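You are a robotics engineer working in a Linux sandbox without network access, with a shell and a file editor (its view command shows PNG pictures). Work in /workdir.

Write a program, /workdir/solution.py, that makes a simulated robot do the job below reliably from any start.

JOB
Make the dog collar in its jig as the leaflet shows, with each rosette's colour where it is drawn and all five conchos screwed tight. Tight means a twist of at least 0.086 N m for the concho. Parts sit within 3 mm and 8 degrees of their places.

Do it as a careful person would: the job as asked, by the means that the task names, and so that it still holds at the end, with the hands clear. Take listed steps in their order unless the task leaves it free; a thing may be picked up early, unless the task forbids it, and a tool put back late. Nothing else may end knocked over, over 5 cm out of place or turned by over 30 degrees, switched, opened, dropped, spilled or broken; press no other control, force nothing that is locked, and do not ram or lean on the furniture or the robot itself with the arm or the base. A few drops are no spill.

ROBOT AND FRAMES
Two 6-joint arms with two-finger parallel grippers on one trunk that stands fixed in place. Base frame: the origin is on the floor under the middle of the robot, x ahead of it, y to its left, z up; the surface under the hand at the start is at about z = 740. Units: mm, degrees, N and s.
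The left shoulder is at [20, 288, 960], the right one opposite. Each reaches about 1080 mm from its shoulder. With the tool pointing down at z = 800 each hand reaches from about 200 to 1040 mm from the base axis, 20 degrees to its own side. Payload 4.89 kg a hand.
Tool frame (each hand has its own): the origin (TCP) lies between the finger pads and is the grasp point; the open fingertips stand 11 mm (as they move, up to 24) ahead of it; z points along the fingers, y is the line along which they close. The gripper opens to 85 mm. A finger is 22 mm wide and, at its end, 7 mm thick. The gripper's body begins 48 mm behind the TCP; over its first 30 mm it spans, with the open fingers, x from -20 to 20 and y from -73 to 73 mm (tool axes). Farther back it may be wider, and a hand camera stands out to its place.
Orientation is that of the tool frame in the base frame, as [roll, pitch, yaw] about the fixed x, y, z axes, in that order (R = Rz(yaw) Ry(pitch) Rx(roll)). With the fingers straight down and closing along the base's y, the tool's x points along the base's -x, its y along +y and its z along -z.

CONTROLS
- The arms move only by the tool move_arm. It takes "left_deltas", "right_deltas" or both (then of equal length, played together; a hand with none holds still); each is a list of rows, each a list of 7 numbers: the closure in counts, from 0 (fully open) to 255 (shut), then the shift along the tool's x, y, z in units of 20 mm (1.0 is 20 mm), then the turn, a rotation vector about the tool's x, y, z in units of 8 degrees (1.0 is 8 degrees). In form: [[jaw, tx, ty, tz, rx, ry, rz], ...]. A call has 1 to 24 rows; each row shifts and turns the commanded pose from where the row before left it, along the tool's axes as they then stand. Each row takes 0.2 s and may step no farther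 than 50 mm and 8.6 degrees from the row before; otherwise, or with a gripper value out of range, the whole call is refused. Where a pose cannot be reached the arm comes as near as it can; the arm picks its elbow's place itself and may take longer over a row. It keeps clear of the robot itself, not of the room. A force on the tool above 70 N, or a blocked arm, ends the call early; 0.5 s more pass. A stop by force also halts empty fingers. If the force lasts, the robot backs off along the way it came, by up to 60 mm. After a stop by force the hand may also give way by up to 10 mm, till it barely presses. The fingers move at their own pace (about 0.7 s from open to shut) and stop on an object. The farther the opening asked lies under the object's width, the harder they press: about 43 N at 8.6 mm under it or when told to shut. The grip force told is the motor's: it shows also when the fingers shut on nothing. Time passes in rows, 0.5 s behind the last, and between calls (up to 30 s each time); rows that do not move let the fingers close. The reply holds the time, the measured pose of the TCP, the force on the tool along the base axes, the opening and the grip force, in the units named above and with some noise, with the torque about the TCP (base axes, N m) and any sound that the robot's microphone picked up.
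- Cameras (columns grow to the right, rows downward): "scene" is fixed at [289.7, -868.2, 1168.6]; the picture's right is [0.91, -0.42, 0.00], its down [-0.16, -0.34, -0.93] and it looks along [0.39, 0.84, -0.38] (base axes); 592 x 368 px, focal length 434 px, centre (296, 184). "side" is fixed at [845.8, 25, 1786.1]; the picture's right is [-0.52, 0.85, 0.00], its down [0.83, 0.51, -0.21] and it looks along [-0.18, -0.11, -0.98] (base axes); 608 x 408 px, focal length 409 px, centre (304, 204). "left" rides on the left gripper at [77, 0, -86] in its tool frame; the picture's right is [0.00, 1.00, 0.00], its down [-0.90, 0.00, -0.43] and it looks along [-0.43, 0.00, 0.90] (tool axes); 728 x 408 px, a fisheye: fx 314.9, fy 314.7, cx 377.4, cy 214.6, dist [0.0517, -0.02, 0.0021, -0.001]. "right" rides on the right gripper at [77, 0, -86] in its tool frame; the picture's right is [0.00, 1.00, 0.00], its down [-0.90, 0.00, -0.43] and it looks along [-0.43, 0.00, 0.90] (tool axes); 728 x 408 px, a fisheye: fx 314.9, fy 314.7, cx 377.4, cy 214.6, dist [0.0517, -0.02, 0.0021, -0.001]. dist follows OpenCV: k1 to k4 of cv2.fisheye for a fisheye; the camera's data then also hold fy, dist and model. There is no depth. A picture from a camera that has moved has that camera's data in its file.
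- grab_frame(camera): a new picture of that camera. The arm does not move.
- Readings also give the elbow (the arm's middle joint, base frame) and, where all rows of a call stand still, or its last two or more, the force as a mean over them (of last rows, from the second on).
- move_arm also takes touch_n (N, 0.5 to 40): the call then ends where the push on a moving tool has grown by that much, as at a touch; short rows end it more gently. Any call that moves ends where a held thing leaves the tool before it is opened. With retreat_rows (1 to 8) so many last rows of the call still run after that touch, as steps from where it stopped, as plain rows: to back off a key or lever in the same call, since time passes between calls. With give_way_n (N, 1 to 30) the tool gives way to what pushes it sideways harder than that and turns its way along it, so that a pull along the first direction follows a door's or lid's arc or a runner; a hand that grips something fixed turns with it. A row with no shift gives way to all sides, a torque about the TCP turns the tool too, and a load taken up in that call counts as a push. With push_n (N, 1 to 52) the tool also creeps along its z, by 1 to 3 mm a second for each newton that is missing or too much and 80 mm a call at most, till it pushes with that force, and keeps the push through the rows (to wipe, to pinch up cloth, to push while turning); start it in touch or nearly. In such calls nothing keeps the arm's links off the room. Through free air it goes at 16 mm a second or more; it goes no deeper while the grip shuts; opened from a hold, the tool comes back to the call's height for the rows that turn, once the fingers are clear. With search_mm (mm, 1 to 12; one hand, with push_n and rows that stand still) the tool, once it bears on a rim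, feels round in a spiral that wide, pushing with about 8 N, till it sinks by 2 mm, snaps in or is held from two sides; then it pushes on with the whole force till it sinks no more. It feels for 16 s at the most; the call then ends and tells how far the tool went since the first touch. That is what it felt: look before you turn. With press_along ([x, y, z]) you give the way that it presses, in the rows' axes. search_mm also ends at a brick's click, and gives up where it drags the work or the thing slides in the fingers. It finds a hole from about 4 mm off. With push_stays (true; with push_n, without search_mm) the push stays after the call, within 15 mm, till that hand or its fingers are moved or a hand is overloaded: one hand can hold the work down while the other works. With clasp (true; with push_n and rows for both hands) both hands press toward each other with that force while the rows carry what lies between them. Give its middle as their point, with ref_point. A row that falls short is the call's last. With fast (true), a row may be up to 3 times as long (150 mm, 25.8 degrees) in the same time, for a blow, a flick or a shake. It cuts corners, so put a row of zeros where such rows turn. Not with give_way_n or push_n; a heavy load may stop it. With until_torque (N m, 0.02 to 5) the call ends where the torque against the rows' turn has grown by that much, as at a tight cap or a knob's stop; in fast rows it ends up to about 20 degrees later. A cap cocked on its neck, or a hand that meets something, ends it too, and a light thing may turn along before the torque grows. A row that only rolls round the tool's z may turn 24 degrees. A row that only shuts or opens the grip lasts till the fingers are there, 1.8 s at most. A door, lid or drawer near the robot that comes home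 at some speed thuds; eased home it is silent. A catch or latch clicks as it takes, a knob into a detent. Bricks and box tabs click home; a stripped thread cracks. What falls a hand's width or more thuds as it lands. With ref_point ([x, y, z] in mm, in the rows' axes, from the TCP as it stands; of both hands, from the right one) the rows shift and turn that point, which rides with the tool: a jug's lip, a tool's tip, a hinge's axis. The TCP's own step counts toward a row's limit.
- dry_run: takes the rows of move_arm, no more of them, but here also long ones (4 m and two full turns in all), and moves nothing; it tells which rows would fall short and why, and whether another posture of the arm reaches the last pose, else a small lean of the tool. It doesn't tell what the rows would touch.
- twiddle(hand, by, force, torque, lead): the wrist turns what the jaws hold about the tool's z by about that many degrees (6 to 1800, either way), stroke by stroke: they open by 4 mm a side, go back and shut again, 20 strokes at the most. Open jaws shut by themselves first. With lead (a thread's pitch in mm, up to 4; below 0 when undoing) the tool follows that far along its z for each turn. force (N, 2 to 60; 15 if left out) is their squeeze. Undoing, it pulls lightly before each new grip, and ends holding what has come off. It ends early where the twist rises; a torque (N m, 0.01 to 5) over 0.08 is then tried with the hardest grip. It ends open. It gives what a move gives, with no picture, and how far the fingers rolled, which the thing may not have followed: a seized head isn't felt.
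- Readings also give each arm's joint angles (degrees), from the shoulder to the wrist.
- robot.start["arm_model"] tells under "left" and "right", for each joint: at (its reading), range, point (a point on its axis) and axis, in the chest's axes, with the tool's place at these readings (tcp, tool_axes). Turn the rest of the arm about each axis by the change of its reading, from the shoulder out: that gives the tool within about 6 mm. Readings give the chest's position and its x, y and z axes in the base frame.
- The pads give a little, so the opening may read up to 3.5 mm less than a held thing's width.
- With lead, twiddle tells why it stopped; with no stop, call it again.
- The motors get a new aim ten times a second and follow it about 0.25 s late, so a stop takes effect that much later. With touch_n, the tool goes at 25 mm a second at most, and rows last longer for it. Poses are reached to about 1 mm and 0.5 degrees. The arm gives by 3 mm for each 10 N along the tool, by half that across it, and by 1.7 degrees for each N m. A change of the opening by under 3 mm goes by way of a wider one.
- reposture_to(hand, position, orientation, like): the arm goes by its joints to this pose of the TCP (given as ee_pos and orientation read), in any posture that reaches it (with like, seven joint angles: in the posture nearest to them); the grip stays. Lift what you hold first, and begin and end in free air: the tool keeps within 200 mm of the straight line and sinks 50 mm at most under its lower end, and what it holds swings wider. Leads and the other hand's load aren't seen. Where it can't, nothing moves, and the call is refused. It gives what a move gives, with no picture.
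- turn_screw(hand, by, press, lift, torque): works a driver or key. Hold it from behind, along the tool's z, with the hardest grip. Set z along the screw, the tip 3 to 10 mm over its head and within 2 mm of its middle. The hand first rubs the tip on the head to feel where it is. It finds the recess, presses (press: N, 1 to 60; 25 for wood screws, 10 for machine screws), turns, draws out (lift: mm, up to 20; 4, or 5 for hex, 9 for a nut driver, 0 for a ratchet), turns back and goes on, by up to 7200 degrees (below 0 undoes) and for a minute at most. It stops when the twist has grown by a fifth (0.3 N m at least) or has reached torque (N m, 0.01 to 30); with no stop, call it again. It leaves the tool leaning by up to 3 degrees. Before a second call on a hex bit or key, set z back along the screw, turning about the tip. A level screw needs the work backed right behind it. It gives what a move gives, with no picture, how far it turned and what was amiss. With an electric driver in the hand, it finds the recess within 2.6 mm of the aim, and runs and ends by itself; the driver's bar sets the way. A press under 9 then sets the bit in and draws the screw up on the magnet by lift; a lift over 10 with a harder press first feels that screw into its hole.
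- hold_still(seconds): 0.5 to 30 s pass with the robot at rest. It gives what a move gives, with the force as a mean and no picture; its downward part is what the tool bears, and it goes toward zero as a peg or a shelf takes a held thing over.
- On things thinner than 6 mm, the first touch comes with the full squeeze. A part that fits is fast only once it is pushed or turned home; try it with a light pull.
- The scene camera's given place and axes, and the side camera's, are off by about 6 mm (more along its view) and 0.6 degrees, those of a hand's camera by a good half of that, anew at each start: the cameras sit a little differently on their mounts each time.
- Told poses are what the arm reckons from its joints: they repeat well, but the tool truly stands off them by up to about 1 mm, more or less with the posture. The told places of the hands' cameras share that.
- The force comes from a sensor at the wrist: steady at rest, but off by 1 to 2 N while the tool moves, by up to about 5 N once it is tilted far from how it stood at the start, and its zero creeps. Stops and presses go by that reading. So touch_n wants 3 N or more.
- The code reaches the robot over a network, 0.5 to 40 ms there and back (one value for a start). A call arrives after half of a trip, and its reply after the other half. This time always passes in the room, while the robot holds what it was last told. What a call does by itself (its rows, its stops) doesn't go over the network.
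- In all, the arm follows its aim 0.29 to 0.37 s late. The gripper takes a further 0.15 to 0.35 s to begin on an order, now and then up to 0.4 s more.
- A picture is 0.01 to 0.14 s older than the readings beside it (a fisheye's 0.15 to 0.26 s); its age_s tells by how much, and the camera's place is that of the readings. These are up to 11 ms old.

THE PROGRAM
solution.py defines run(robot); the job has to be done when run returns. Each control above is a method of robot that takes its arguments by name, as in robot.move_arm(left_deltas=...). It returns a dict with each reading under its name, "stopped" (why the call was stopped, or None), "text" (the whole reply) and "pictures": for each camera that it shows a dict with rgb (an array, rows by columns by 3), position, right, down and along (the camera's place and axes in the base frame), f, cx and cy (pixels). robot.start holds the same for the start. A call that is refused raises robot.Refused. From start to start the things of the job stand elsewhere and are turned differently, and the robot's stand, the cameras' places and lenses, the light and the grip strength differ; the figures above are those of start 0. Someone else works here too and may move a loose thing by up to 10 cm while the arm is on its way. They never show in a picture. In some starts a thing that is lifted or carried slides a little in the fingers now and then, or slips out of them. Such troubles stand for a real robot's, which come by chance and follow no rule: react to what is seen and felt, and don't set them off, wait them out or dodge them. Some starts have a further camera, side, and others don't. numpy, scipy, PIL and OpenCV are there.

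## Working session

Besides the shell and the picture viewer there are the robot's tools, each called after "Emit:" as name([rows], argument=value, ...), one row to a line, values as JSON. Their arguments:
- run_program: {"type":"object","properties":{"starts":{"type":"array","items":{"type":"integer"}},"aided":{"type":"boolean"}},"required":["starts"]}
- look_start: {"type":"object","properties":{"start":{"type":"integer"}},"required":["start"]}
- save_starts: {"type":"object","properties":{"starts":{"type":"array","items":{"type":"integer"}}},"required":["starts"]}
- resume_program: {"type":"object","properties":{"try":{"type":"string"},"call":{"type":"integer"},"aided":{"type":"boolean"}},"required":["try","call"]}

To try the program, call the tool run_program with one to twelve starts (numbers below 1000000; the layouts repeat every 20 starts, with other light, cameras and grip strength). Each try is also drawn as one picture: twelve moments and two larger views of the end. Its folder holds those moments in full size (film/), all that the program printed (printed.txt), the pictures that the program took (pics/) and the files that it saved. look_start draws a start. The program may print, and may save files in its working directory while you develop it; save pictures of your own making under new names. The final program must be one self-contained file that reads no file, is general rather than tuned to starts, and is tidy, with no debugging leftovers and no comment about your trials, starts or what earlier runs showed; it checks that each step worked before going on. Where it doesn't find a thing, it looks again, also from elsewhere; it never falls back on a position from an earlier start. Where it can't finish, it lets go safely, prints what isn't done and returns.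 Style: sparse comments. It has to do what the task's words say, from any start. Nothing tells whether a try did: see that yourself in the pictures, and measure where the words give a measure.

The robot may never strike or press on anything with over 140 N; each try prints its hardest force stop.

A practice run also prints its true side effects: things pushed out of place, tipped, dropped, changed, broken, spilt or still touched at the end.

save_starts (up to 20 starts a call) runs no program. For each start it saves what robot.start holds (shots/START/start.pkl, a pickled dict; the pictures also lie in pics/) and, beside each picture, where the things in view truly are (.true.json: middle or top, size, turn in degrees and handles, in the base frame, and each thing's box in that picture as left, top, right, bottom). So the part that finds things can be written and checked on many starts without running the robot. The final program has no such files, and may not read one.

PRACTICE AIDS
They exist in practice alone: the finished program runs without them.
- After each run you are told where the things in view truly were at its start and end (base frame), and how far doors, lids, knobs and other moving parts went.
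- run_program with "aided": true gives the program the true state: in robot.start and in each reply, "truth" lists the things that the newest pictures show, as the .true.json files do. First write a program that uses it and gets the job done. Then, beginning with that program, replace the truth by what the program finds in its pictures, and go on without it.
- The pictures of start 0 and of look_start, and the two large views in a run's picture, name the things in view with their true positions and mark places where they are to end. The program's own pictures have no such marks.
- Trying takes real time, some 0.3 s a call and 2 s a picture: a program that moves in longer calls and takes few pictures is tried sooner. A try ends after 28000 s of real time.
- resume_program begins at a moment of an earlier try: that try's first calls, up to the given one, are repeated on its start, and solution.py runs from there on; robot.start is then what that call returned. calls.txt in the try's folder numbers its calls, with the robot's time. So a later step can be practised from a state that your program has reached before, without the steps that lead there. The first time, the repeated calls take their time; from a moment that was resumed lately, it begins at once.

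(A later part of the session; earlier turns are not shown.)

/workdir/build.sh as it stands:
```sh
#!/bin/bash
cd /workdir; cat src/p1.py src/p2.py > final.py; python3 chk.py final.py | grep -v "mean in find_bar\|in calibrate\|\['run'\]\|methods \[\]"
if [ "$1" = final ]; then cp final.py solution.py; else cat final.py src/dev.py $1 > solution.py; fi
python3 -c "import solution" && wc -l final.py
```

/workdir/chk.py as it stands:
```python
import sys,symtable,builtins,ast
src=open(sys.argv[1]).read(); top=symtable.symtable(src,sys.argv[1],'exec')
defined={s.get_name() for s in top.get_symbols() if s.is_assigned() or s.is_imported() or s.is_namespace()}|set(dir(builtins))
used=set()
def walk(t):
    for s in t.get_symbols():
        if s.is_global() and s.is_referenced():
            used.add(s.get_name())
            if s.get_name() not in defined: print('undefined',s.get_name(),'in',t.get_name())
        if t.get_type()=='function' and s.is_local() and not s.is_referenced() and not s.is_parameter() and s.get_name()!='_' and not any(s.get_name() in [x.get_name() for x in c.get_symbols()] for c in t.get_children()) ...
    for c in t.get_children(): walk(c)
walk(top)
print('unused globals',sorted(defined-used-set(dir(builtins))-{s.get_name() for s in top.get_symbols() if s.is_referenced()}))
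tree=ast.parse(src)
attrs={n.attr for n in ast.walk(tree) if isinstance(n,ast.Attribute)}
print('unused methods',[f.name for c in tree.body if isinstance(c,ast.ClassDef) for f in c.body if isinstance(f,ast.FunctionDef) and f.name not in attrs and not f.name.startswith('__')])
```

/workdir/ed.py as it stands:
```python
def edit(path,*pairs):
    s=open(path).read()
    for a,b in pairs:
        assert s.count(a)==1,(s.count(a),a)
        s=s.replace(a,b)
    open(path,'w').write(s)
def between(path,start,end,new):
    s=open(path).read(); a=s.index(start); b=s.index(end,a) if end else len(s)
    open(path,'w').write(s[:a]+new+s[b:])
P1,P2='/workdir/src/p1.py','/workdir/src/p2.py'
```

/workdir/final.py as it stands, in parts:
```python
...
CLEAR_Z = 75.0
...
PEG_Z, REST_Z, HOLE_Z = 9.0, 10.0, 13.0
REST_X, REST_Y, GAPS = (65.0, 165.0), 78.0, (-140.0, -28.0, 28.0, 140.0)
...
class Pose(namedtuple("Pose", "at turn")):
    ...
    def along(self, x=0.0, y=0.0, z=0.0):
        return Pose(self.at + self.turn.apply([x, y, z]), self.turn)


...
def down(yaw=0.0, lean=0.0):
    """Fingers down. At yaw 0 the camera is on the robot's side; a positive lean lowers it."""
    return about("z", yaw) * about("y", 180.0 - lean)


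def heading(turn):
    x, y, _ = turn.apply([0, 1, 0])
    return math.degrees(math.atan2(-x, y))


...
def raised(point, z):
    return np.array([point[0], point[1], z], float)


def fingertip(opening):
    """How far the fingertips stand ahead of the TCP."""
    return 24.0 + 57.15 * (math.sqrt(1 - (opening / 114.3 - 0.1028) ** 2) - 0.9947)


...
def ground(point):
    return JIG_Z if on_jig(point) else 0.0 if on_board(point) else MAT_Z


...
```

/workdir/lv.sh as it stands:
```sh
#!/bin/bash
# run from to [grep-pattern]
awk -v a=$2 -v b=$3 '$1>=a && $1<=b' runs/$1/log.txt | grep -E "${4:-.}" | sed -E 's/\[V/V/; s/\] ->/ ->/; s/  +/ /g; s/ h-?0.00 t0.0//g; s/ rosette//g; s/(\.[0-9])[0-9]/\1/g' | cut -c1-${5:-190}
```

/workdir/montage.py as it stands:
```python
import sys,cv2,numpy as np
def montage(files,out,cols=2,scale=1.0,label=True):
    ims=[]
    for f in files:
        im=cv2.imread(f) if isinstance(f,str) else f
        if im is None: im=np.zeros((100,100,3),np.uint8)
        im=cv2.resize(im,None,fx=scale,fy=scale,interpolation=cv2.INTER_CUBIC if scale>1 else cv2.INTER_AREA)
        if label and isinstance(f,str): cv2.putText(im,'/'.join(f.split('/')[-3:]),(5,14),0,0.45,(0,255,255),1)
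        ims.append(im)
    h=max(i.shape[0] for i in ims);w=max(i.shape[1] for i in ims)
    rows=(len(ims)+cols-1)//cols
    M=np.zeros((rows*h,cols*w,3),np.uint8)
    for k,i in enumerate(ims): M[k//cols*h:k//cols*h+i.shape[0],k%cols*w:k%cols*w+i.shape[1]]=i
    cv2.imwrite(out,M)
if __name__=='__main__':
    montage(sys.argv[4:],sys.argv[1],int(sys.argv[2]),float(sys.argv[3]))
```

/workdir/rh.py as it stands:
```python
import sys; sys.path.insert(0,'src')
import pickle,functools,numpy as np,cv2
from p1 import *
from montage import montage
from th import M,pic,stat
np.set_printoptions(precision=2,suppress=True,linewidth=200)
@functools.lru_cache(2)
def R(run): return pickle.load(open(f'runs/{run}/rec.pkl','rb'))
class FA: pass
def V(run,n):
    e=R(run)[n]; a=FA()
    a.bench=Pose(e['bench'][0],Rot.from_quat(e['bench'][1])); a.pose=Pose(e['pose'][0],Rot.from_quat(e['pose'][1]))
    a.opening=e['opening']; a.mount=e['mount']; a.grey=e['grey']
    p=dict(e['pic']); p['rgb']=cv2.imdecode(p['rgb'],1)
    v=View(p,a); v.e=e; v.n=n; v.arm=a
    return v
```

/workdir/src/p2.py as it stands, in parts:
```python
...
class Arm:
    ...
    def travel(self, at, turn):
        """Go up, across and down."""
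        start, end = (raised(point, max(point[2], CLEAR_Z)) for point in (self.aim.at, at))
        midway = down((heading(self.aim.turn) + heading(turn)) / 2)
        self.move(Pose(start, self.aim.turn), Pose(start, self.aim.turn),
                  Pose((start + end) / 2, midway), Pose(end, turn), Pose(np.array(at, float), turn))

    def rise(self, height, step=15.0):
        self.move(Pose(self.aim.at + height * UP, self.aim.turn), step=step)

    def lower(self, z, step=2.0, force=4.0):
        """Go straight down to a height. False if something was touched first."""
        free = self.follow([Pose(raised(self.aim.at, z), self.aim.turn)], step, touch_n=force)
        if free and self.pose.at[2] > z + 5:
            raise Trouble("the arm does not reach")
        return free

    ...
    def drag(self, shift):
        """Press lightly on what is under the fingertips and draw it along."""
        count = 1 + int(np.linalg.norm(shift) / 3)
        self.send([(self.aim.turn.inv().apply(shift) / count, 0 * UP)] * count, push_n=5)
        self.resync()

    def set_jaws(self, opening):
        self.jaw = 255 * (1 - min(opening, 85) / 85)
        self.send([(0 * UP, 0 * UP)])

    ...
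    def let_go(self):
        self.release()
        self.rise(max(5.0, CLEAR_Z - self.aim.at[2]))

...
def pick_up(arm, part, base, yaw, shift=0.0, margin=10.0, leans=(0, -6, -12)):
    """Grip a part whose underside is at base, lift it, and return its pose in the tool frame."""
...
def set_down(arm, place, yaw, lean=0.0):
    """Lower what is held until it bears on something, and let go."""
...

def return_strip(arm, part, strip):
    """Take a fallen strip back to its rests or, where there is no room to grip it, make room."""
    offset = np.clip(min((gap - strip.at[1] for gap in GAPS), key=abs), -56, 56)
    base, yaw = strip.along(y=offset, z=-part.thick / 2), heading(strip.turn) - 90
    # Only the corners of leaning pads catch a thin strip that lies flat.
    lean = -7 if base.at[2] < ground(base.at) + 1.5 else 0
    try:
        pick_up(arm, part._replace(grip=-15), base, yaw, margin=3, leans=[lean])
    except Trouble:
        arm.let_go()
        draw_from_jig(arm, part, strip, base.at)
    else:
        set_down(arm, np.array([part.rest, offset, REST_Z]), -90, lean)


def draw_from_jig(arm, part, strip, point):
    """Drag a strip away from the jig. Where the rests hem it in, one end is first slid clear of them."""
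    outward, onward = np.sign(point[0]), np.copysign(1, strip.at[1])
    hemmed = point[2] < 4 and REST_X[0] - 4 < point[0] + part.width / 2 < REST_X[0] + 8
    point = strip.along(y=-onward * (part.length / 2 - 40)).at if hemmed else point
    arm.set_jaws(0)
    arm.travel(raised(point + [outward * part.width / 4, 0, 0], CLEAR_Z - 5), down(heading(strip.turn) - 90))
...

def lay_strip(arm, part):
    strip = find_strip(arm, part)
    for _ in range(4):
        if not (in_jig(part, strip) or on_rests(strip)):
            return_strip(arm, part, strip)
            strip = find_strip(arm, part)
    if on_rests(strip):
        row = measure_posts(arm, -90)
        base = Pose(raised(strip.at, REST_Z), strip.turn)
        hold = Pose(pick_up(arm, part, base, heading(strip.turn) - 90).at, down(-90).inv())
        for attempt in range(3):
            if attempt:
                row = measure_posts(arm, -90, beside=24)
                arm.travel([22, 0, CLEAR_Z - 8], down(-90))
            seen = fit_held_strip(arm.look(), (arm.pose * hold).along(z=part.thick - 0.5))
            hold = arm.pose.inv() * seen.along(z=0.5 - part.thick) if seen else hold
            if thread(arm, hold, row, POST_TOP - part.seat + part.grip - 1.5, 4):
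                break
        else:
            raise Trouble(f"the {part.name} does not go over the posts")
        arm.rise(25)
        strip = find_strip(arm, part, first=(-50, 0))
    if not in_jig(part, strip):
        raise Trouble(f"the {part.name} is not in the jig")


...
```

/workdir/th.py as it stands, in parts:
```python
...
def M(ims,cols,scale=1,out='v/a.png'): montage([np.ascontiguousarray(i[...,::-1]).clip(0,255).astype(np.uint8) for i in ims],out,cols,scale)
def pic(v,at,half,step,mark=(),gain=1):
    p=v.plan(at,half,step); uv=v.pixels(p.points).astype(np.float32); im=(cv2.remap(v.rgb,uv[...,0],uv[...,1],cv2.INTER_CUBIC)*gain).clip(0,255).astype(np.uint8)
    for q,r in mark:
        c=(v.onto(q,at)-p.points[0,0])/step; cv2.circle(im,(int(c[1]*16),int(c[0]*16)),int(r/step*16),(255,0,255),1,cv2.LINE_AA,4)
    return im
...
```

Emit:
run_program(starts=[1,3,7,8,9,10,11], aided=true)

```text
start 1: the program ran to its end; ended at 441 s after 291 calls; force stops 0; side effects: none; picture: runs/026_start1/film.png
truly, at the start (base frame, mm): face strap middle [670.0, 105.0, 764.0], turned -90.0 degrees; inlay strip middle [730.0, 105.0, 763.0], turned -90.0 degrees; large rosette middle [700.0, 435.0, 763.0], turned -90.0 degrees; large rosette middle [625.0, -155.0, 763.0], turned -90.0 degrees; large rosette middle [555.0, 435.0, 763.0], turned -90.0 degrees; large rosette middle [625.0, -225.0, 763.0], turned -90.0 degrees; large rosette middle [625.0, 365.0, 763.0], turned -90.0 degrees; small rosette middle [555.0, -155.0, 762.0], turned -90.0 degrees; small rosette middle [555.0, 365.0, 762.0], turned -90.0 degrees; small rosette middle [700.0, -225.0, 762.0], turned -90.0 degrees; small rosette middle [625.0, 435.0, 762.0],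 turned -90.0 degrees; small rosette middle [555.0, -225.0, 762.0], turned -90.0 degrees; concho middle [496.0, 121.0, 745.0], turned 102.0 degrees; concho middle [797.0, 294.0, 745.0], turned 69.0 degrees; concho middle [473.0, 221.0, 745.0], turned -103.0 degrees; concho middle [494.0, -29.0, 745.0], turned -71.0 degrees
truly, at the end (base frame, mm): face strap middle [585.0, 105.0, 770.0], turned -90.0 degrees; inlay strip middle [585.0, 105.0, 772.0], turned -90.0 degrees; large rosette middle [700.0, 435.0, 763.0], turned -90.0 degrees; large rosette middle [625.0, -155.0, 763.0], turned -90.0 degrees; large rosette middle [555.0, 435.0, 763.0], turned -90.0 degrees; large rosette middle [625.0, -225.0, 763.0], turned -90.0 degrees; large rosette middle [625.0, 365.0, 763.0], turned -90.0 degrees; small rosette middle [555.0, -155.0, 762.0], turned -90.0 degrees; small rosette middle [555.0, 365.0, 762.0], turned -90.0 degrees; small rosette middle [700.0, -225.0, 762.0], turned -90.0 degrees; small rosette middle [625.0, 435.0, 762.0], turned -90.0 degrees; small rosette middle [555.0, -225.0, 762.0], turned -90.0 degrees; concho middle [496.0, 121.0, 745.0], turned 102.0 degrees; concho middle [797.0, 294.0, 745.0], turned 69.0 degrees; concho middle [473.0, 221.0, 745.0], turned -103.0 degrees; concho middle [494.0, -29.0, 745.0], turned -71.0 degrees
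157 the face strap: it slipped out | 222 the inlay strip: it slipped out | 351 the inlay strip: the inlay strip is not in the jig | 440 The collar is made.

start 3: the program ran to its end; ended at 374 s after 257 calls; force stops 0; side effects: none; picture: runs/026_start3/film.png
truly, at the start (base frame, mm): face strap middle [670.0, 105.0, 764.0], turned -90.0 degrees; inlay strip middle [730.0, 105.0, 763.0], turned -90.0 degrees; large rosette middle [700.0, 435.0, 763.0], turned -90.0 degrees; large rosette middle [625.0, -155.0, 763.0], turned -90.0 degrees; large rosette middle [555.0, 435.0, 763.0], turned -90.0 degrees; large rosette middle [625.0, -225.0, 763.0], turned -90.0 degrees; large rosette middle [625.0, 365.0, 763.0], turned -90.0 degrees; small rosette middle [555.0, -155.0, 762.0], turned -90.0 degrees; small rosette middle [555.0, 365.0, 762.0], turned -90.0 degrees; small rosette middle [700.0, -225.0, 762.0], turned -90.0 degrees; small rosette middle [625.0, 435.0, 762.0], turned -90.0 degrees; small rosette middle [555.0, -225.0, 762.0], turned -90.0 degrees; concho middle [486.0, 271.0, 745.0], turned -110.0 degrees; concho middle [494.0, 384.0, 745.0], turned 24.0 degrees; concho middle [791.0, 298.0, 745.0], turned -122.0 degrees; concho middle [830.0, -189.0, 745.0], turned 179.0 degrees
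truly, at the end (base frame, mm): face strap middle [585.0, 105.0, 770.0], turned -90.0 degrees; inlay strip middle [586.0, 104.0, 772.0], turned -90.0 degrees; large rosette middle [700.0, 435.0, 763.0], turned -90.0 degrees; large rosette middle [625.0, -155.0, 763.0], turned -90.0 degrees; large rosette middle [555.0, 435.0, 763.0], turned -90.0 degrees; large rosette middle [625.0, -225.0, 763.0], turned -90.0 degrees; large rosette middle [625.0, 365.0, 763.0], turned -90.0 degrees; small rosette middle [555.0, -155.0, 762.0], turned -90.0 degrees; small rosette middle [555.0, 365.0, 762.0], turned -90.0 degrees; small rosette middle [700.0, -225.0, 762.0], turned -90.0 degrees; small rosette middle [625.0, 435.0, 762.0], turned -90.0 degrees; small rosette middle [555.0, -225.0, 762.0], turned -90.0 degrees; concho middle [486.0, 271.0, 745.0], turned -110.0 degrees; concho middle [494.0, 384.0, 745.0], turned 24.0 degrees; concho middle [791.0, 298.0, 745.0], turned -122.0 degrees; concho middle [830.0, -189.0, 745.0], turned 179.0 degrees
160 the face strap: it slipped out | 223 the inlay strip: it slipped out | 374 The collar is made.

start 7: the program ran to its end; ended at 1137 s after 727 calls; force stops 0; side effects: none; picture: runs/026_start7/film.png
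truly, at the start (base frame, mm): face strap middle [520.0, 155.0, 764.0], turned -90.0 degrees; inlay strip middle [580.0, 155.0, 763.0], turned -90.0 degrees; large rosette middle [550.0, 485.0, 763.0], turned -90.0 degrees; large rosette middle [475.0, -105.0, 763.0], turned -90.0 degrees; large rosette middle [405.0, 485.0, 763.0], turned -90.0 degrees; large rosette middle [475.0, -175.0, 763.0], turned -90.0 degrees; large rosette middle [475.0, 415.0, 763.0], turned -90.0 degrees; small rosette middle [405.0, -105.0, 762.0], turned -90.0 degrees; small rosette middle [405.0, 415.0, 762.0], turned -90.0 degrees; small rosette middle [550.0, -175.0, 762.0], turned -90.0 degrees; small rosette middle [475.0, 485.0, 762.0], turned -90.0 degrees; small rosette middle [405.0, -175.0, 762.0], turned -90.0 degrees; concho middle [667.0, 401.0, 745.0], turned 167.0 degrees; concho middle [605.0, 404.0, 757.0], turned 156.0 degrees; concho middle [481.0, 363.0, 757.0], turned -19.0 degrees; concho middle [388.0, 177.0, 757.0], turned 114.0 degrees
truly, at the end (base frame, mm): face strap middle [472.0, 156.0, 763.0], turned -90.0 degrees; inlay strip middle [580.0, 155.0, 763.0], turned -90.0 degrees; large rosette middle [550.0, 485.0, 763.0], turned -90.0 degrees; large rosette middle [475.0, -105.0, 763.0], turned -90.0 degrees; large rosette middle [405.0, 485.0, 763.0], turned -90.0 degrees; large rosette middle [475.0, -175.0, 763.0], turned -90.0 degrees; large rosette middle [475.0, 415.0, 763.0], turned -90.0 degrees; small rosette middle [405.0, -105.0, 762.0], turned -90.0 degrees; small rosette middle [405.0, 415.0, 762.0], turned -90.0 degrees; small rosette middle [550.0, -175.0, 762.0], turned -90.0 degrees; small rosette middle [475.0, 485.0, 762.0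], turned -90.0 degrees; small rosette middle [405.0, -175.0, 762.0], turned -90.0 degrees; concho middle [667.0, 401.0, 745.0], turned 167.0 degrees; concho middle [605.0, 404.0, 757.0], turned 156.0 degrees; concho middle [481.0, 363.0, 757.0], turned -19.0 degrees; concho middle [388.0, 177.0, 757.0], turned 114.0 degrees
159 the face strap: it slipped out | 285 the face strap: the face strap is not in the jig | 449 the face strap: the face strap is not in the jig | 591 the face strap: the face strap is not in the jig | 730 the face strap: the face strap is not in the jig | 880 the face strap: the face strap is not in the jig | 1005 the face strap: the face strap is not in the jig | 1129 the face strap: the face strap is not in the jig | 1131 FAILED the face strap | 1137 Not done: the face strap

start 8: the program ran to its end; ended at 535 s after 353 calls; force stops 0; side effects: none; picture: runs/026_start8/film.png
truly, at the start (base frame, mm): face strap middle [620.0, 155.0, 764.0], turned -90.0 degrees; inlay strip middle [680.0, 155.0, 763.0], turned -90.0 degrees; large rosette middle [650.0, 485.0, 763.0], turned -90.0 degrees; large rosette middle [575.0, -105.0, 763.0], turned -90.0 degrees; large rosette middle [505.0, 485.0, 763.0], turned -90.0 degrees; large rosette middle [575.0, -175.0, 763.0], turned -90.0 degrees; large rosette middle [575.0, 415.0, 763.0], turned -90.0 degrees; small rosette middle [505.0, -105.0, 762.0], turned -90.0 degrees; small rosette middle [505.0, 415.0, 762.0], turned -90.0 degrees; small rosette middle [650.0, -175.0, 762.0], turned -90.0 degrees; small rosette middle [575.0, 485.0, 762.0], turned -90.0 degrees; small rosette middle [505.0, -175.0, 762.0], turned -90.0 degrees; concho middle [569.0,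 542.0, 745.0], turned -171.0 degrees; concho middle [428.0, 192.0, 745.0], turned 14.0 degrees; concho middle [707.0, 490.0, 757.0], turned 32.0 degrees; concho middle [620.0, -94.0, 757.0], turned 86.0 degrees
truly, at the end (base frame, mm): face strap middle [536.0, 155.0, 770.0], turned -90.0 degrees; inlay strip middle [536.0, 155.0, 772.0], turned -90.0 degrees; large rosette middle [650.0, 485.0, 763.0], turned -90.0 degrees; large rosette middle [575.0, -105.0, 763.0], turned -90.0 degrees; large rosette middle [505.0, 485.0, 763.0], turned -90.0 degrees; large rosette middle [575.0, -175.0, 763.0], turned -90.0 degrees; large rosette middle [575.0, 415.0, 763.0], turned -90.0 degrees; small rosette middle [505.0, -105.0, 762.0], turned -90.0 degrees; small rosette middle [505.0, 415.0, 762.0], turned -90.0 degrees; small rosette middle [650.0, -175.0, 762.0], turned -90.0 degrees; small rosette middle [575.0, 485.0, 762.0], turned -90.0 degrees; small rosette middle [505.0, -175.0, 762.0], turned -90.0 degrees; concho middle [569.0, 542.0, 745.0], turned -171.0 degrees; concho middle [428.0, 192.0, 745.0], turned 14.0 degrees; concho middle [707.0, 490.0, 757.0], turned 32.0 degrees; concho middle [620.0, -94.0, 757.0], turned 86.0 degrees
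167 the face strap: it slipped out | 231 the inlay strip: it slipped out | 406 the inlay strip: the inlay strip is not in the jig | 534 The collar is made.

start 9: the program ran to its end; ended at 243 s after 165 calls; force stops 0; side effects: none; picture: runs/026_start9/film.png
truly, at the start (base frame, mm): face strap middle [520.0, 105.0, 764.0], turned -90.0 degrees; inlay strip middle [580.0, 105.0, 763.0], turned -90.0 degrees; large rosette middle [550.0, 435.0, 763.0], turned -90.0 degrees; large rosette middle [475.0, -155.0, 763.0], turned -90.0 degrees; large rosette middle [405.0, 435.0, 763.0], turned -90.0 degrees; large rosette middle [475.0, -225.0, 763.0], turned -90.0 degrees; large rosette middle [475.0, 365.0, 763.0], turned -90.0 degrees; small rosette middle [405.0, -155.0, 762.0], turned -90.0 degrees; small rosette middle [405.0, 365.0, 762.0], turned -90.0 degrees; small rosette middle [550.0, -225.0, 762.0], turned -90.0 degrees; small rosette middle [475.0, 435.0, 762.0], turned -90.0 degrees; small rosette middle [405.0, -225.0, 762.0], turned -90.0 degrees; concho middle [489.0, 306.0, 757.0], turned -33.0 degrees; concho middle [343.0, 419.0, 745.0], turned -21.0 degrees; concho middle [466.0, 519.0, 745.0], turned -113.0 degrees; concho middle [389.0, 109.0, 757.0], turned -176.0 degrees
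truly, at the end (base frame, mm): face strap middle [435.0, 105.0, 770.0], turned -90.0 degrees; inlay strip middle [435.0, 105.0, 772.0], turned -90.0 degrees; large rosette middle [550.0, 435.0, 763.0], turned -90.0 degrees; large rosette middle [475.0, -155.0, 763.0], turned -90.0 degrees; large rosette middle [405.0, 435.0, 763.0], turned -90.0 degrees; large rosette middle [475.0, -225.0, 763.0], turned -90.0 degrees; large rosette middle [475.0, 365.0, 763.0], turned -90.0 degrees; small rosette middle [405.0, -155.0, 762.0], turned -90.0 degrees; small rosette middle [405.0, 365.0, 762.0], turned -90.0 degrees; small rosette middle [550.0, -225.0, 762.0], turned -90.0 degrees; small rosette middle [475.0, 435.0, 762.0], turned -90.0 degrees; small rosette middle [405.0, -225.0, 762.0], turned -90.0 degrees; concho middle [489.0, 306.0, 757.0], turned -33.0 degrees; concho middle [343.0, 419.0, 745.0], turned -21.0 degrees; concho middle [466.0, 519.0, 745.0], turned -113.0 degrees; concho middle [389.0, 109.0, 757.0], turned -176.0 degrees
197 the inlay strip: it slipped out | 242 The collar is made.

start 10: the program ran to its end; ended at 1170 s after 695 calls; force stops 0; side effects: none; picture: runs/026_start10/film.png
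truly, at the start (base frame, mm): face strap middle [570.0, 55.0, 764.0], turned -90.0 degrees; inlay strip middle [630.0, 55.0, 763.0], turned -90.0 degrees; large rosette middle [600.0, 385.0, 763.0], turned -90.0 degrees; large rosette middle [525.0, -205.0, 763.0], turned -90.0 degrees; large rosette middle [455.0, 385.0, 763.0], turned -90.0 degrees; large rosette middle [525.0, -275.0, 763.0], turned -90.0 degrees; large rosette middle [525.0, 315.0, 763.0], turned -90.0 degrees; small rosette middle [455.0, -205.0, 762.0], turned -90.0 degrees; small rosette middle [455.0, 315.0, 762.0], turned -90.0 degrees; small rosette middle [600.0, -275.0, 762.0], turned -90.0 degrees; small rosette middle [525.0, 385.0, 762.0], turned -90.0 degrees; small rosette middle [455.0, -275.0, 762.0], turned -90.0 degrees; concho middle [691.0, 110.0, 745.0], turned -70.0 degrees; concho middle [364.0, -46.0, 745.0], turned 153.0 degrees; concho middle [708.0, 258.0, 745.0], turned 101.0 degrees; concho middle [679.0, -357.0, 745.0], turned 56.0 degrees
truly, at the end (base frame, mm): face strap middle [537.0, -36.0, 754.0], turned -94.0 degrees; inlay strip middle [631.0, 39.0, 763.0], turned -90.0 degrees; large rosette middle [602.0, 368.0, 763.0], turned -90.0 degrees; large rosette middle [526.0, -221.0, 763.0], turned -90.0 degrees; large rosette middle [457.0, 369.0, 763.0], turned -90.0 degrees; large rosette middle [526.0, -291.0, 763.0], turned -90.0 degrees; large rosette middle [527.0, 299.0, 763.0], turned -90.0 degrees; small rosette middle [456.0, -221.0, 762.0], turned -90.0 degrees; small rosette middle [457.0, 299.0, 762.0], turned -90.0 degrees; small rosette middle [601.0, -291.0, 762.0], turned -90.0 degrees; small rosette middle [527.0, 368.0, 762.0],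 turned -90.0 degrees; small rosette middle [456.0, -291.0, 762.0], turned -90.0 degrees; concho middle [691.0, 110.0, 745.0], turned -70.0 degrees; concho middle [364.0, -46.0, 745.0], turned 153.0 degrees; concho middle [708.0, 258.0, 745.0], turned 101.0 degrees; concho middle [679.0, -357.0, 745.0], turned 56.0 degrees
158 the face strap: it slipped out | 305 the face strap: the face strap is not in the jig | 461 the face strap: the face strap is not in the jig | 598 the face strap: the face strap is not in the jig | 734 the face strap: the face strap is not in the jig | 888 the face strap: the face strap is not in the jig | 1024 the face strap: the face strap is not in the jig | 1160 the face strap: the face strap is not in the jig | 1162 FAILED the face strap | 1169 Not done: the face strap

start 11: the program ran to its end; ended at 1070 s after 706 calls; force stops 0; side effects: none; picture: runs/026_start11/film.png
truly, at the start (base frame, mm): face strap middle [620.0, 55.0, 764.0], turned -90.0 degrees; inlay strip middle [680.0, 55.0, 763.0], turned -90.0 degrees; large rosette middle [650.0, 385.0, 763.0], turned -90.0 degrees; large rosette middle [575.0, -205.0, 763.0], turned -90.0 degrees; large rosette middle [505.0, 385.0, 763.0], turned -90.0 degrees; large rosette middle [575.0, -275.0, 763.0], turned -90.0 degrees; large rosette middle [575.0, 315.0, 763.0], turned -90.0 degrees; small rosette middle [505.0, -205.0, 762.0], turned -90.0 degrees; small rosette middle [505.0, 315.0, 762.0], turned -90.0 degrees; small rosette middle [650.0, -275.0, 762.0], turned -90.0 degrees; small rosette middle [575.0, 385.0, 762.0], turned -90.0 degrees; small rosette middle [505.0, -275.0, 762.0], turned -90.0 degrees; concho middle [433.0, 393.0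, 745.0], turned 158.0 degrees; concho middle [428.0, 349.0, 745.0], turned -95.0 degrees; concho middle [670.0, 307.0, 757.0], turned -77.0 degrees; concho middle [458.0, -363.0, 745.0], turned 15.0 degrees
truly, at the end (base frame, mm): face strap middle [536.0, 55.0, 770.0], turned -90.0 degrees; inlay strip middle [535.0, 55.0, 772.0], turned -90.0 degrees; large rosette middle [650.0, 385.0, 763.0], turned -90.0 degrees; large rosette middle [575.0, -205.0, 763.0], turned -90.0 degrees; large rosette middle [505.0, 385.0, 763.0], turned -90.0 degrees; large rosette middle [575.0, -275.0, 763.0], turned -90.0 degrees; large rosette middle [575.0, 315.0, 763.0], turned -90.0 degrees; small rosette middle [505.0, -205.0, 762.0], turned -90.0 degrees; small rosette middle [505.0, 315.0, 762.0], turned -90.0 degrees; small rosette middle [650.0, -275.0, 762.0], turned -90.0 degrees; small rosette middle [575.0, 385.0, 762.0], turned -90.0 degrees; small rosette middle [505.0, -275.0, 762.0], turned -90.0 degrees; concho middle [433.0, 393.0, 745.0], turned 158.0 degrees; concho middle [428.0, 349.0, 745.0], turned -95.0 degrees; concho middle [670.0, 307.0, 757.0], turned -77.0 degrees; concho middle [458.0, -363.0, 745.0], turned 15.0 degrees
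165 the face strap: it slipped out | 335 the face strap: the face strap is not in the jig | 523 the face strap: the face strap is not in the jig | 691 the face strap: the face strap is not in the jig | 857 the face strap: the face strap is not in the jig | 1013 the inlay strip: it slipped out | 1070 The collar is made.
```

```bash
cd /workdir; G="FAULT|TRUTH|return_strip|DRAG|PRINT|pick_up|SEARCH|lower|closed"; echo == 7; ./lv.sh 026_start7 158 330 "$G" 130 | head -26; echo == 10;  ./lv.sh 026_start10 157 340 "$G" 130 | head -34; echo == 11;  ./lv.sh 026_start11 164 340 "$G" 130 | head -30
```

```text
== 7
 159.5 FAULT drop face strap P([-0.4, 0.0, 60.3] h-89.9 t0.3)
 159.5 PRINT the face strap: it slipped out
 166.1 TRUTH face [37,0,11] y-90 t41
 177.8 lower False 21.2 P([36.0, 28.0, 39.2] h-89.9 t0.2) 31.1
 187.8 lower False 22.0 P([42.5, 27.6, 35.2] h-89.9 t0.5) 0.0
 189.6 DRAG [np.float64(17.756197036532), 0, 0] P([59.2, 27.7, 25.6] h-89.9 t0.5)
 190.6 return_strip [left face strap P([35.2, 0.5, 12.6] h0.0 t0.0) -> None
 207.1 lower False 21.2 P([35.6, 28.1, 39.2] h-90.0 t0.3) 30.8
 217.0 lower False 22.0 P([42.6, 27.5, 35.0] h-90.0 t0.3) 0.0
 218.8 DRAG [np.float64(17.95620690143138), 0, 0] P([59.0, 27.8, 25.4] h-90.0 t0.3)
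 219.8 return_strip [left face strap P([35.1, 1.2, 12.9] h0.0 t0.0) -> None
 236.2 lower False 21.2 P([35.4, 28.0, 39.3] h-89.9 t0.4) 30.8
 246.1 lower False 22.0 P([42.5, 28.1, 34.9] h-89.9 t0.2) 0.0
 247.9 DRAG [np.float64(17.672211619863), 0, 0] P([59.1, 28.2, 25.5] h-89.9 t0.2)
 248.9 return_strip [left face strap P([35.3, 1.8, 14.0] h0.0 t0.0) -> None
 265.5 lower False 21.2 P([34.9, 28.1, 39.1] h-89.7 t0.1) 30.8
 275.3 lower False 22.0 P([42.7, 27.3, 34.7] h-90.2 t0.0) 0.0
 277.1 DRAG [np.float64(17.99237458452713), 0, 0] P([60.4, 27.5, 25.8] h-90.2 t0.1)
 278.1 return_strip [left face strap P([35.0, 1.4, 14.2] h0.0 t0.0) -> None
 285.9 PRINT the face strap: the face strap is not in the jig
 318.1 lower False 21.2 P([34.3, 27.8, 39.4] h-89.9 t0.1) 30.8
 328.0 lower False 22.0 P([41.9, 28.0, 35.3] h-89.9 t0.1) 0.0
 330.0 DRAG [np.float64(18.65358115933577), 0, 0] P([60.3, 28.2, 24.0] h-89.9 t0.1)
== 10
 158.9 FAULT drop face strap P([0.0, -0.0, 61.9] h-90.3 t0.4)
 158.9 PRINT the face strap: it slipped out
 165.9 TRUTH face [42,0,2] y-90 t0
 177.9 lower False 21.0 P([41.2, -30.5, 40.4] h-89.7 t7.1) 31.6
 188.7 lower False 22.0 P([47.7, -28.0, 27.6] h-90.2 t0.2) 0.0
 190.4 DRAG [np.float64(14.0), 0, 0] P([61.1, -28.4, 27.4] h-90.2 t0.2)
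 191.4 return_strip [left face strap P([41.0, -0.8, 2.5] h-0.1 t0.0) -> None
 196.1 TRUTH face [51,-1,2] y-90 t0
 208.6 lower False 21.0 P([50.8, -30.4, 34.1] h-89.7 t6.6) 30.8
 220.1 lower False 22.0 P([57.7, 103.3, 27.6] h-89.7 t0.3) 0.0
 226.4 DRAG [0, np.float64(-73.3707046594452), 0] P([57.4, 31.0, 27.6] h-89.7 t0.3)
 228.1 DRAG [np.float64(14.0), 0, 0] P([70.6, 30.6, 27.2] h-89.8 t0.2)
 229.2 return_strip [left face strap P([50.3, -1.6, 2.9] h0.2 t0.0) -> None
 233.9 TRUTH face [52,-35,2] y-90 t0 inlay[146,-16,11] y-90 t0 large[117,313,11] y-90 t0 large[41,-276,11] y-90 t0 large[-28,314,1
 246.6 lower False 21.0 P([52.3, -30.5, 34.0] h-90.3 t7.3) 30.8
 258.0 lower False 22.0 P([59.6, 68.7, 28.3] h-90.4 t0.2) 0.0
 261.3 DRAG [0, np.float64(-38.8503614619158), 0] P([59.1, 30.2, 27.2] h-90.5 t0.2)
 262.9 DRAG [np.float64(14.0), 0, 0] P([73.4, 29.9, 26.1] h-90.4 t0.2)
 264.0 return_strip [left face strap P([51.9, -36.1, 2.7] h-0.3 t0.0) -> None
 268.7 TRUTH face [52,-50,2] y-90 t0
 281.4 lower False 21.0 P([52.5, -30.8, 34.1] h-90.1 t7.0) 30.8
 291.8 lower False 22.0 P([59.9, 54.1, 31.4] h-90.8 t0.0) 0.0
 294.3 DRAG [0, np.float64(-24.02643689777244), 0] P([59.9, 29.7, 27.4] h-90.8 t0.1)
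 295.9 DRAG [np.float64(14.0), 0, 0] P([74.1, 29.5, 25.8] h-90.8 t0.0)
 297.0 return_strip [left face strap P([51.9, -50.9, 2.7] h-0.3 t0.0) -> None
 301.7 TRUTH face [52,-60,2] y-90 t0
 305.0 PRINT the face strap: the face strap is not in the jig
 338.7 lower False 21.0 P([50.7, -30.5, 34.1] h-89.8 t7.1) 30.8
== 11
 165.9 FAULT drop face strap P([-0.3, 1.1, 60.9] h-90.1 t0.2)
 165.9 PRINT the face strap: it slipped out
 172.8 TRUTH face [10,0,27] y-90 t45
 192.0 lower False 37.0 P([9.8, -31.2, 40.6] h-89.9 t7.0) 31.2
 200.7 lower False 38.0 P([16.7, -28.1, 50.6] h-89.9 t0.1) 0.0
 204.3 DRAG [np.float64(43.4692459569408), 0, 0] P([59.9, -28.4, 24.7] h-89.9 t0.2)
 205.4 return_strip [left face strap P([9.5, -17.7, 3.4] h0.0 t0.0) -> None
 229.7 lower False 37.2 P([9.5, -27.6, 39.4] h-89.9 t0.2) 30.7
 239.4 lower False 38.0 P([16.1, -28.4, 50.7] h-89.9 t0.2) 0.0
 243.1 DRAG [np.float64(44.0285477387467), 0, 0] P([59.1, -28.4, 24.0] h-89.9 t0.3)
 244.2 return_strip [left face strap P([8.9, -1.3, 29.5]) -> None
 248.9 TRUTH face [8,0,28] y-90 t52
 268.1 lower True 40.7 P([6.8, -28.0, 41.0] h-89.7 t0.3) 30.7
 277.6 lower False 38.0 P([15.1, -27.6, 52.5] h-90.2 t0.1) 0.0
 281.5 DRAG [np.float64(45.77299160944684), 0, 0] P([59.7, -28.3, 24.0] h-90.3 t0.1)
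 282.6 return_strip [left face strap P([7.2, -3.6, 33.7]) -> None
 287.3 TRUTH face [8,0,27] y-90 t48
 306.6 lower False 37.0 P([8.1, -30.4, 40.5] h-90.1 t7.1) 30.7
 315.4 lower False 38.0 P([16.1, -27.6, 51.0] h-90.0 t0.3) 0.0
 319.1 DRAG [np.float64(44.7365340933536), 0, 0] P([60.1, -27.6, 24.1] h-90.1 t0.1)
 320.1 return_strip [left face strap P([8.2, -20.1, 7.8] h0.0 t0.0) -> None
 335.1 PRINT the face strap: the face strap is not in the jig
```

```bash
cd /workdir; G="TRUTH|return_strip|PRINT|pick_up|SEARCH|lower False 21|closed"; ./lv.sh 026_start10 340 620 "$G" 110 | head -30; G="FAULT|TRUTH|return_strip|PRINT|pick_up|SEARCH|closed"; echo == 8; ./lv.sh 026_start8 230 500 "$G" 120 | head -24
```

```text
 355.6 return_strip [left face strap P([50.7, -44.8, 2.4] h-0.0 t0.0) -> None
 360.2 TRUTH face [52,-79,2] y-90 t0
 373.0 lower False 21.0 P([50.9, -30.3, 34.0] h-90.1 t7.0) 30.8
 388.6 return_strip [left face strap P([50.8, -62.8, 2.4] h-0.1 t0.0) -> None
 393.3 TRUTH face [53,-87,2] y-94 t0
 406.2 lower False 21.0 P([54.3, -30.7, 34.0] h-93.5 t6.8) 30.8
 420.9 return_strip [left face strap P([51.3, -71.1, 2.2] h-3.8 t0.0) -> None
 438.3 lower False 21.0 P([54.6, -30.2, 33.7] h-93.8 t6.9) 30.8
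 453.2 return_strip [left face strap P([51.2, -71.1, 2.4] h-3.8 t0.0) -> None
 457.9 TRUTH face [53,-89,2] y-94 t0
 461.2 PRINT the face strap: the face strap is not in the jig
 479.0 lower False 21.0 P([53.9, -30.4, 33.9] h-93.6 t7.0) 30.8
 493.9 return_strip [left face strap P([51.0, -72.6, 2.0] h-3.8 t0.0) -> None
 511.4 lower False 21.0 P([54.3, -30.8, 33.8] h-94.0 t7.0) 30.8
 526.0 return_strip [left face strap P([50.8, -73.2, 2.6] h-3.8 t0.0) -> None
 543.6 lower False 21.0 P([54.1, -30.7, 33.9] h-93.5 t7.2) 30.8
 558.0 return_strip [left face strap P([51.0, -73.7, 2.4] h-3.8 t0.0) -> None
 575.7 lower False 21.0 P([54.1, -30.5, 34.0] h-93.7 t6.9) 30.8
 590.3 return_strip [left face strap P([50.9, -74.3, 1.9] h-3.8 t0.0) -> None
 595.0 TRUTH face [52,-91,2] y-94 t0
 598.3 PRINT the face strap: the face strap is not in the jig
 616.0 lower False 21.0 P([54.4, -30.7, 33.8] h-93.7 t6.8) 30.8
== 8
 231.6 FAULT drop inlay strip P([0.0, 0.9, 62.1] h-89.8 t0.3)
 231.6 PRINT the inlay strip: it slipped out
 238.4 TRUTH inlay[13,1,20] y-90 t0
 267.6 return_strip [left inlay strip P([12.9, 1.3, 20.2] h0.1 t0.0) -> None
 272.3 TRUTH inlay[16,1,20] y-90 t27
 300.3 return_strip [left inlay strip P([16.0, 32.5, 22.5]) -> None
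 305.0 TRUTH inlay[37,1,1] y-90 t0
 331.6 return_strip [left inlay strip P([36.2, 0.6, 1.1] h-0.1 t0.0) -> None
 336.3 TRUTH inlay[56,1,1] y-91 t0
 384.8 return_strip [left inlay strip P([55.7, 1.2, 1.2] h-1.0 t0.0) -> None
 389.5 TRUTH inlay[58,24,1] y-90 t0
 406.1 PRINT the inlay strip: the inlay strip is not in the jig
 476.4 closed 14.8
 476.4 pick_up [left inlay strip P([56.8, 28.0, 0.3] h-0.0 t0.0) -90.0 -> P([0.0, 0.0, 25.3] h-89.9 t6.7)
 485.2 return_strip [left inlay strip P([56.8, 23.9, 1.3] h-0.0 t0.0) -> None
```

```bash
cd /workdir; cat > t1.py <<'E'
from ed import *
between(P2,'def return_strip','def lay_strip','''def return_strip(arm, part, strip):
    """Take a fallen strip back to its rests or, where it cannot be gripped, draw it away from the jig."""
    offset = np.clip(min((gap - strip.at[1] for gap in GAPS), key=abs), -56, 56)
    base, yaw = strip.along(y=offset, z=-part.thick / 2), heading(strip.turn) - 90
    # Only the corners of leaning pads catch a thin strip that lies flat.
    lean = -7 if base.at[2] < ground(base.at) + 1.5 else 0
    try:
        pick_up(arm, part._replace(grip=-15), base, yaw, margin=4, leans=[lean])
    except Trouble:
        arm.let_go()
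        outward = np.array([np.sign(base.at[0]), 0, 0])
        arm.set_jaws(0)
        arm.travel(raised(base.at + outward * part.width / 4, CLEAR_Z - 5), down(yaw))
        arm.lower(fingertip(0) + ground(base.at) - 2)
        arm.drag(outward * np.clip(REST_X[0] + 2 - part.width / 2 - abs(base.at[0]), 3, 46))
        arm.rise(25)
    else:
        set_down(arm, np.array([part.rest, offset, REST_Z]), -90, lean)


''')
edit(P2,('int(np.linalg.norm(shift) / 3)','int(np.linalg.norm(shift) / 2)'))
E
python3 t1.py; G="FAULT|TRUTH|return_strip|PRINT|pick_up|SEARCH|closed|lower"; ./lv.sh 026_start8 336 480 "$G" 120 | head -20;  ./lv.sh 026_start1 222 400 "$G" 120 | head -24
```

```text
 336.3 TRUTH inlay[56,1,1] y-91 t0
 363.5 lower False 21.6 P([56.0, 25.8, 25.4] h-90.9 t7.1) 18.0
 376.8 lower False 22.0 P([57.7, -97.1, 27.9] h-90.9 t0.2) 0.0
 384.8 return_strip [left inlay strip P([55.7, 1.2, 1.2] h-1.0 t0.0) -> None
 389.5 TRUTH inlay[58,24,1] y-90 t0
 406.1 PRINT the inlay strip: the inlay strip is not in the jig
 474.1 lower False 21.6 P([56.6, 25.0, 25.4] h-90.0 t6.7) 18.0
 476.4 closed 14.8
 476.4 pick_up [left inlay strip P([56.8, 28.0, 0.3] h-0.0 t0.0) -90.0 -> P([0.0, 0.0, 25.3] h-89.9 t6.7)
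 222.0 FAULT drop inlay strip P([-0.3, -0.4, 62.2] h-89.8 t0.1)
 222.0 PRINT the inlay strip: it slipped out
 228.7 TRUTH inlay[36,-1,1] y-90 t0
 240.6 lower False 21.6 P([35.4, -31.0, 41.4] h-90.0 t7.2) 18.4
 250.7 lower False 22.0 P([39.7, -27.2, 30.2] h-89.6 t0.3) 0.0
 254.1 return_strip [left inlay strip P([35.2, -0.3, 0.8] h0.0 t0.0) -> None
 270.4 lower False 21.6 P([35.6, -30.7, 41.5] h-90.0 t7.0) 18.0
 280.6 lower False 22.0 P([39.8, -27.3, 29.8] h-90.0 t0.1) 0.0
 284.0 return_strip [left inlay strip P([35.4, -0.1, 1.0] h0.0 t0.0) -> None
 300.2 lower False 21.6 P([36.1, -30.4, 41.4] h-89.9 t6.9) 18.0
 310.4 lower False 22.0 P([39.6, -27.4, 30.1] h-89.9 t0.4) 0.0
 313.7 return_strip [left inlay strip P([35.7, -0.4, 1.2] h-0.0 t0.0) -> None
 330.0 lower False 21.6 P([35.4, -31.0, 41.3] h-89.8 t7.0) 18.0
 340.8 lower False 22.0 P([40.1, -27.4, 26.0] h-89.8 t0.3) 0.0
 344.0 return_strip [left inlay strip P([35.5, -0.4, 0.8] h0.0 t0.0) -> None
 348.6 TRUTH inlay[57,-2,1] y-90 t0
 351.8 PRINT the inlay strip: the inlay strip is not in the jig
 385.9 lower False 21.6 P([56.8, -29.6, 25.5] h-89.8 t7.0) 18.0
 388.1 closed 14.8
 388.1 pick_up [left inlay strip P([56.9, -28.0, -0.0] h0.2 t0.0) -89.7 -> P([-0.5, 0.0, 26.0] h-90.0 t7.0)
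 394.3 lower False 21.3 P([145.1, -30.3, 35.7] h-90.3 t7.0) 14.8
 396.9 return_strip [left inlay strip P([56.8, -1.1, 0.9] h0.2 t0.0) -> None
```

```bash
cd /workdir; cat > t1.py <<'E'
from ed import *
edit(P2,('base.at + outward * part.width / 4','base.at + outward * (part.width / 2 - 1)'))
E
python3 t1.py; ./lv.sh 019_start132 2095 2175 "." 210 | grep -v leads| head -24; echo; ./lv.sh 019_start139 2070 2150 "." 210 | grep -v leads | head -24
```

```text
2095.1 tighten [right [ 0.4 -110.1 54.5] -> True
2097.6 TRUTH large[1,-110,23] y-177 t0 small[1,-110,26] y-178 t0 conch[0,-110,33] y100 t0
2097.6 concho_on_post [right [ 0.4 -110.1 33.2] -> True
2097.6 add_concho [. 1 -> None
2097.6 > add_concho [. 0]
2110.4 fit_concho [V342 V343 V344] [ 86.9 -236.1 8.6] -> P([86.9, -235.7, 6.0])
2110.4 TEXT 1641 ['every row is in reach']
2115.5 lower True 25.6 P([87.1, -235.4, 25.7] h-0.1 t0.1) 31.8
2117.9 PRINT concho 2: the concho is not in the fingers
2120.0 > add_concho [. 1]
2169.8 fit_concho [V353 V354 V355] [205.4 263.3 -3.4] -> P([205.4, 262.6, -6.4])
2169.8 TEXT 1685 ['every row is in reach']

2070.0 tighten [right [ 1.2 -0.6 54.5] -> True
2072.8 TRUTH large[2,-1,23] y-91 t0 small[2,0,26] y-154 t0
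2072.8 concho_on_post [right [ 1.2 -0.6 33.2] -> True
2072.8 add_concho [. 0 -> None
2072.8 > add_concho [. 0]
2085.7 fit_concho [V251 V252 V253] [-111.8 -42.3 -3.4] -> P([-110.6, -42.3, -6.5])
2085.7 TEXT 1477 ['every row is in reach']
2092.5 lower True 13.6 P([-109.8, -43.1, 13.0] h0.1 t0.1) 32.1
2095.1 PRINT concho 5: the concho is not in the fingers
2097.8 > add_concho [. 1]
2100.9 TRUTH conch[-112,-46,-7] y-110 t0
```

```bash
cd /workdir; grep -E "conch\[" runs/019_start132/log.txt | grep -oE "^ *[0-9.]+|conch\[[^]]*\] y[-0-9]+ t[0-9]+" | paste -sd' ' | fold -w 220 | head -12; grep -E "conch\[" runs/019_start139/log.txt | grep -oE "^ *[0-9.]+|conch\[[^]]*\] y[-0-9]+ t[0-9]+" | paste -sd' ' | fold -w 220 | head -12; ./lv.sh 019_start139 2097 2200 "fit_concho|pick_up|leads" 210 | head; ./lv.sh 019_start132 2120 2500 "fit_concho|pick_up|leads" 210 | head -8
cat > t1.py <<'E'
from rh import *
ims=[]
for run,ns,at in (('019_start132',(342,343,344),[86.9,-235.7,8.6]),('019_start139',(251,252,253),[-110.6,-42.3,-3.4])):
    for n in ns:
        v=V(run,n); ims.append(pic(v,np.array(at),40,0.25))
M(ims,3)
E
python3 t1.py
```

```text
   8.4 conch[204,86,-7] y-28 t0 conch[205,263,-7] y-33 t0 conch[-55,-47,5] y-88 t0 conch[208,-197,-7] y103 t0 1927.8 conch[78,-111,48] y104 t1 1935.2 conch[39,-109,5] y112 t0 2022.9 conch[74,-112,48] y112 t0 2097.6 conch
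[0,-110,33] y100 t0 2181.7 conch[76,112,47] y-33 t0 2258.4 conch[1,114,33] y-52 t0 2289.1 conch[267,124,-7] y-82 t180 2497.3 conch[76,-56,48] y-69 t0 2561.3 conch[1,-54,33] y-84 t0 2798.8 conch[100,206,5] y30 t180 2937.8
 conch[95,191,10] y4 t88 2973.1 conch[96,186,5] y68 t0 2991.3 conch[77,56,48] y68 t0 3073.5 conch[1,57,33] y45 t0
   8.1 conch[-111,-42,-7] y-102 t0 conch[222,240,-7] y-175 t0 conch[209,-75,-7] y171 t0 conch[-46,-413,-7] y105 t0 1592.4 conch[77,112,48] y-175 t0 1674.1 conch[0,111,33] y176 t0 1712.3 conch[202,-119,-7] y84 t0 1778.8 c
onch[77,-112,48] y84 t1 1861.7 conch[0,-113,33] y70 t0 1889.3 conch[76,-56,48] y107 t0 1965.2 conch[1,-57,33] y91 t0 2100.9 conch[-112,-46,-7] y-110 t0 2171.8 conch[-57,-16,5] y-117 t0 2238.4 conch[77,56,47] y-103 t0 231
4.7 conch[1,56,33] y-122 t0
2133.8 leads [L([-113.0, -46.0] 1.4 cs)]
2154.2 fit_concho [V262 V263 V264] [-112.9 -45.9 -3.4] -> P([-112.3, -46.1, -6.4])
2163.4 pick_up [right concho P([-112.3, -46.1, -12.0]) 0 0 -> P([0.9, -0.0, 24.9] h-0.3 t0.1)
2154.9 leads [L([205.0, 263.0] 1.7 cs) L([205.0, 85.0] 1.7 cs) L([87.0, -241.0] 1.6 cs) L([-54.0, -48.0] 1.2 cs)]
2169.8 fit_concho [V353 V354 V355] [205.4 263.3 -3.4] -> P([205.4, 262.6, -6.4])
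2178.3 pick_up [left concho P([205.4, 262.6, -12.0]) 0 0 -> P([0.4, -0.0, 25.8] h-0.0 t0.1)
2273.7 fit_concho [V358 V359 V360] [204.6 84.8 -3.4] -> P([203.7, 85.3, -6.9])
2282.2 pick_up [left concho P([203.7, 85.3, -12.0]) 0 0 -> P([0.2, -0.0, 25.5] h0.1 t0.2)
2320.6 leads [L([86.0, -240.0] 1.6 cs) L([-53.0, -48.0] 1.2 cs) L([-3.0, 126.0] 1.0 cs) L([267.0, 124.0] 0.2 cs) L([-26.0, -170.0] 0.0 cs) L([-25.0, -194.0] 0.0 cs)]
2339.2 fit_concho [V369 V370 V371] [ -2.7 126.3 24.6] -> None
2357.2 fit_concho [V372 V373 V374] [ -26. -169.8 24.6] -> None
```

View /workdir/v/a.png

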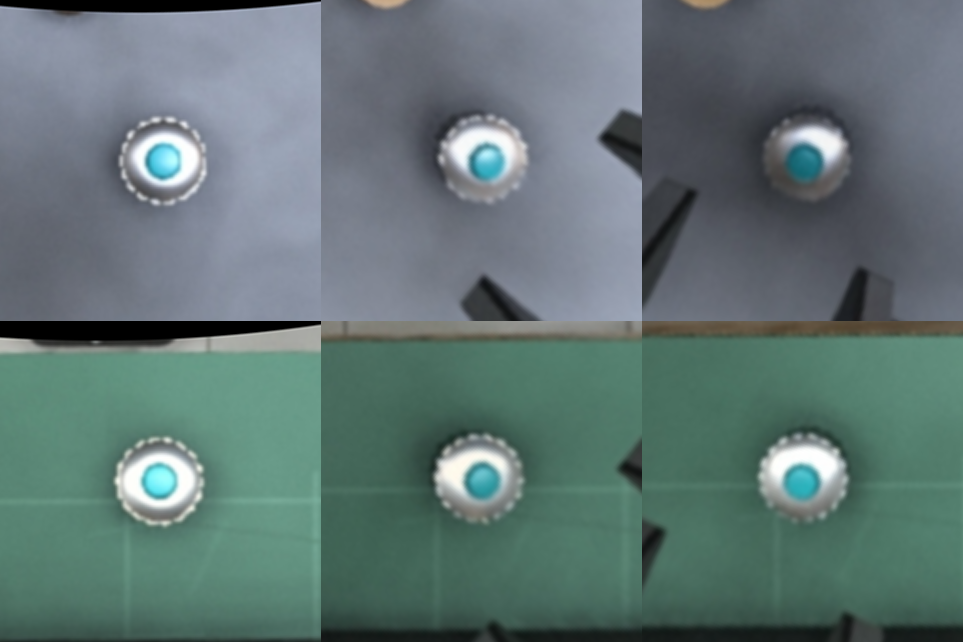

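```bash
cd /workdir; ./build.sh; cp src/p1.py src/p1_027.py; cp src/p2.py src/p2_027.py
```

```text
unused local profiles in fit_strip
unused local widened in find_post_row
1270 final.py
```

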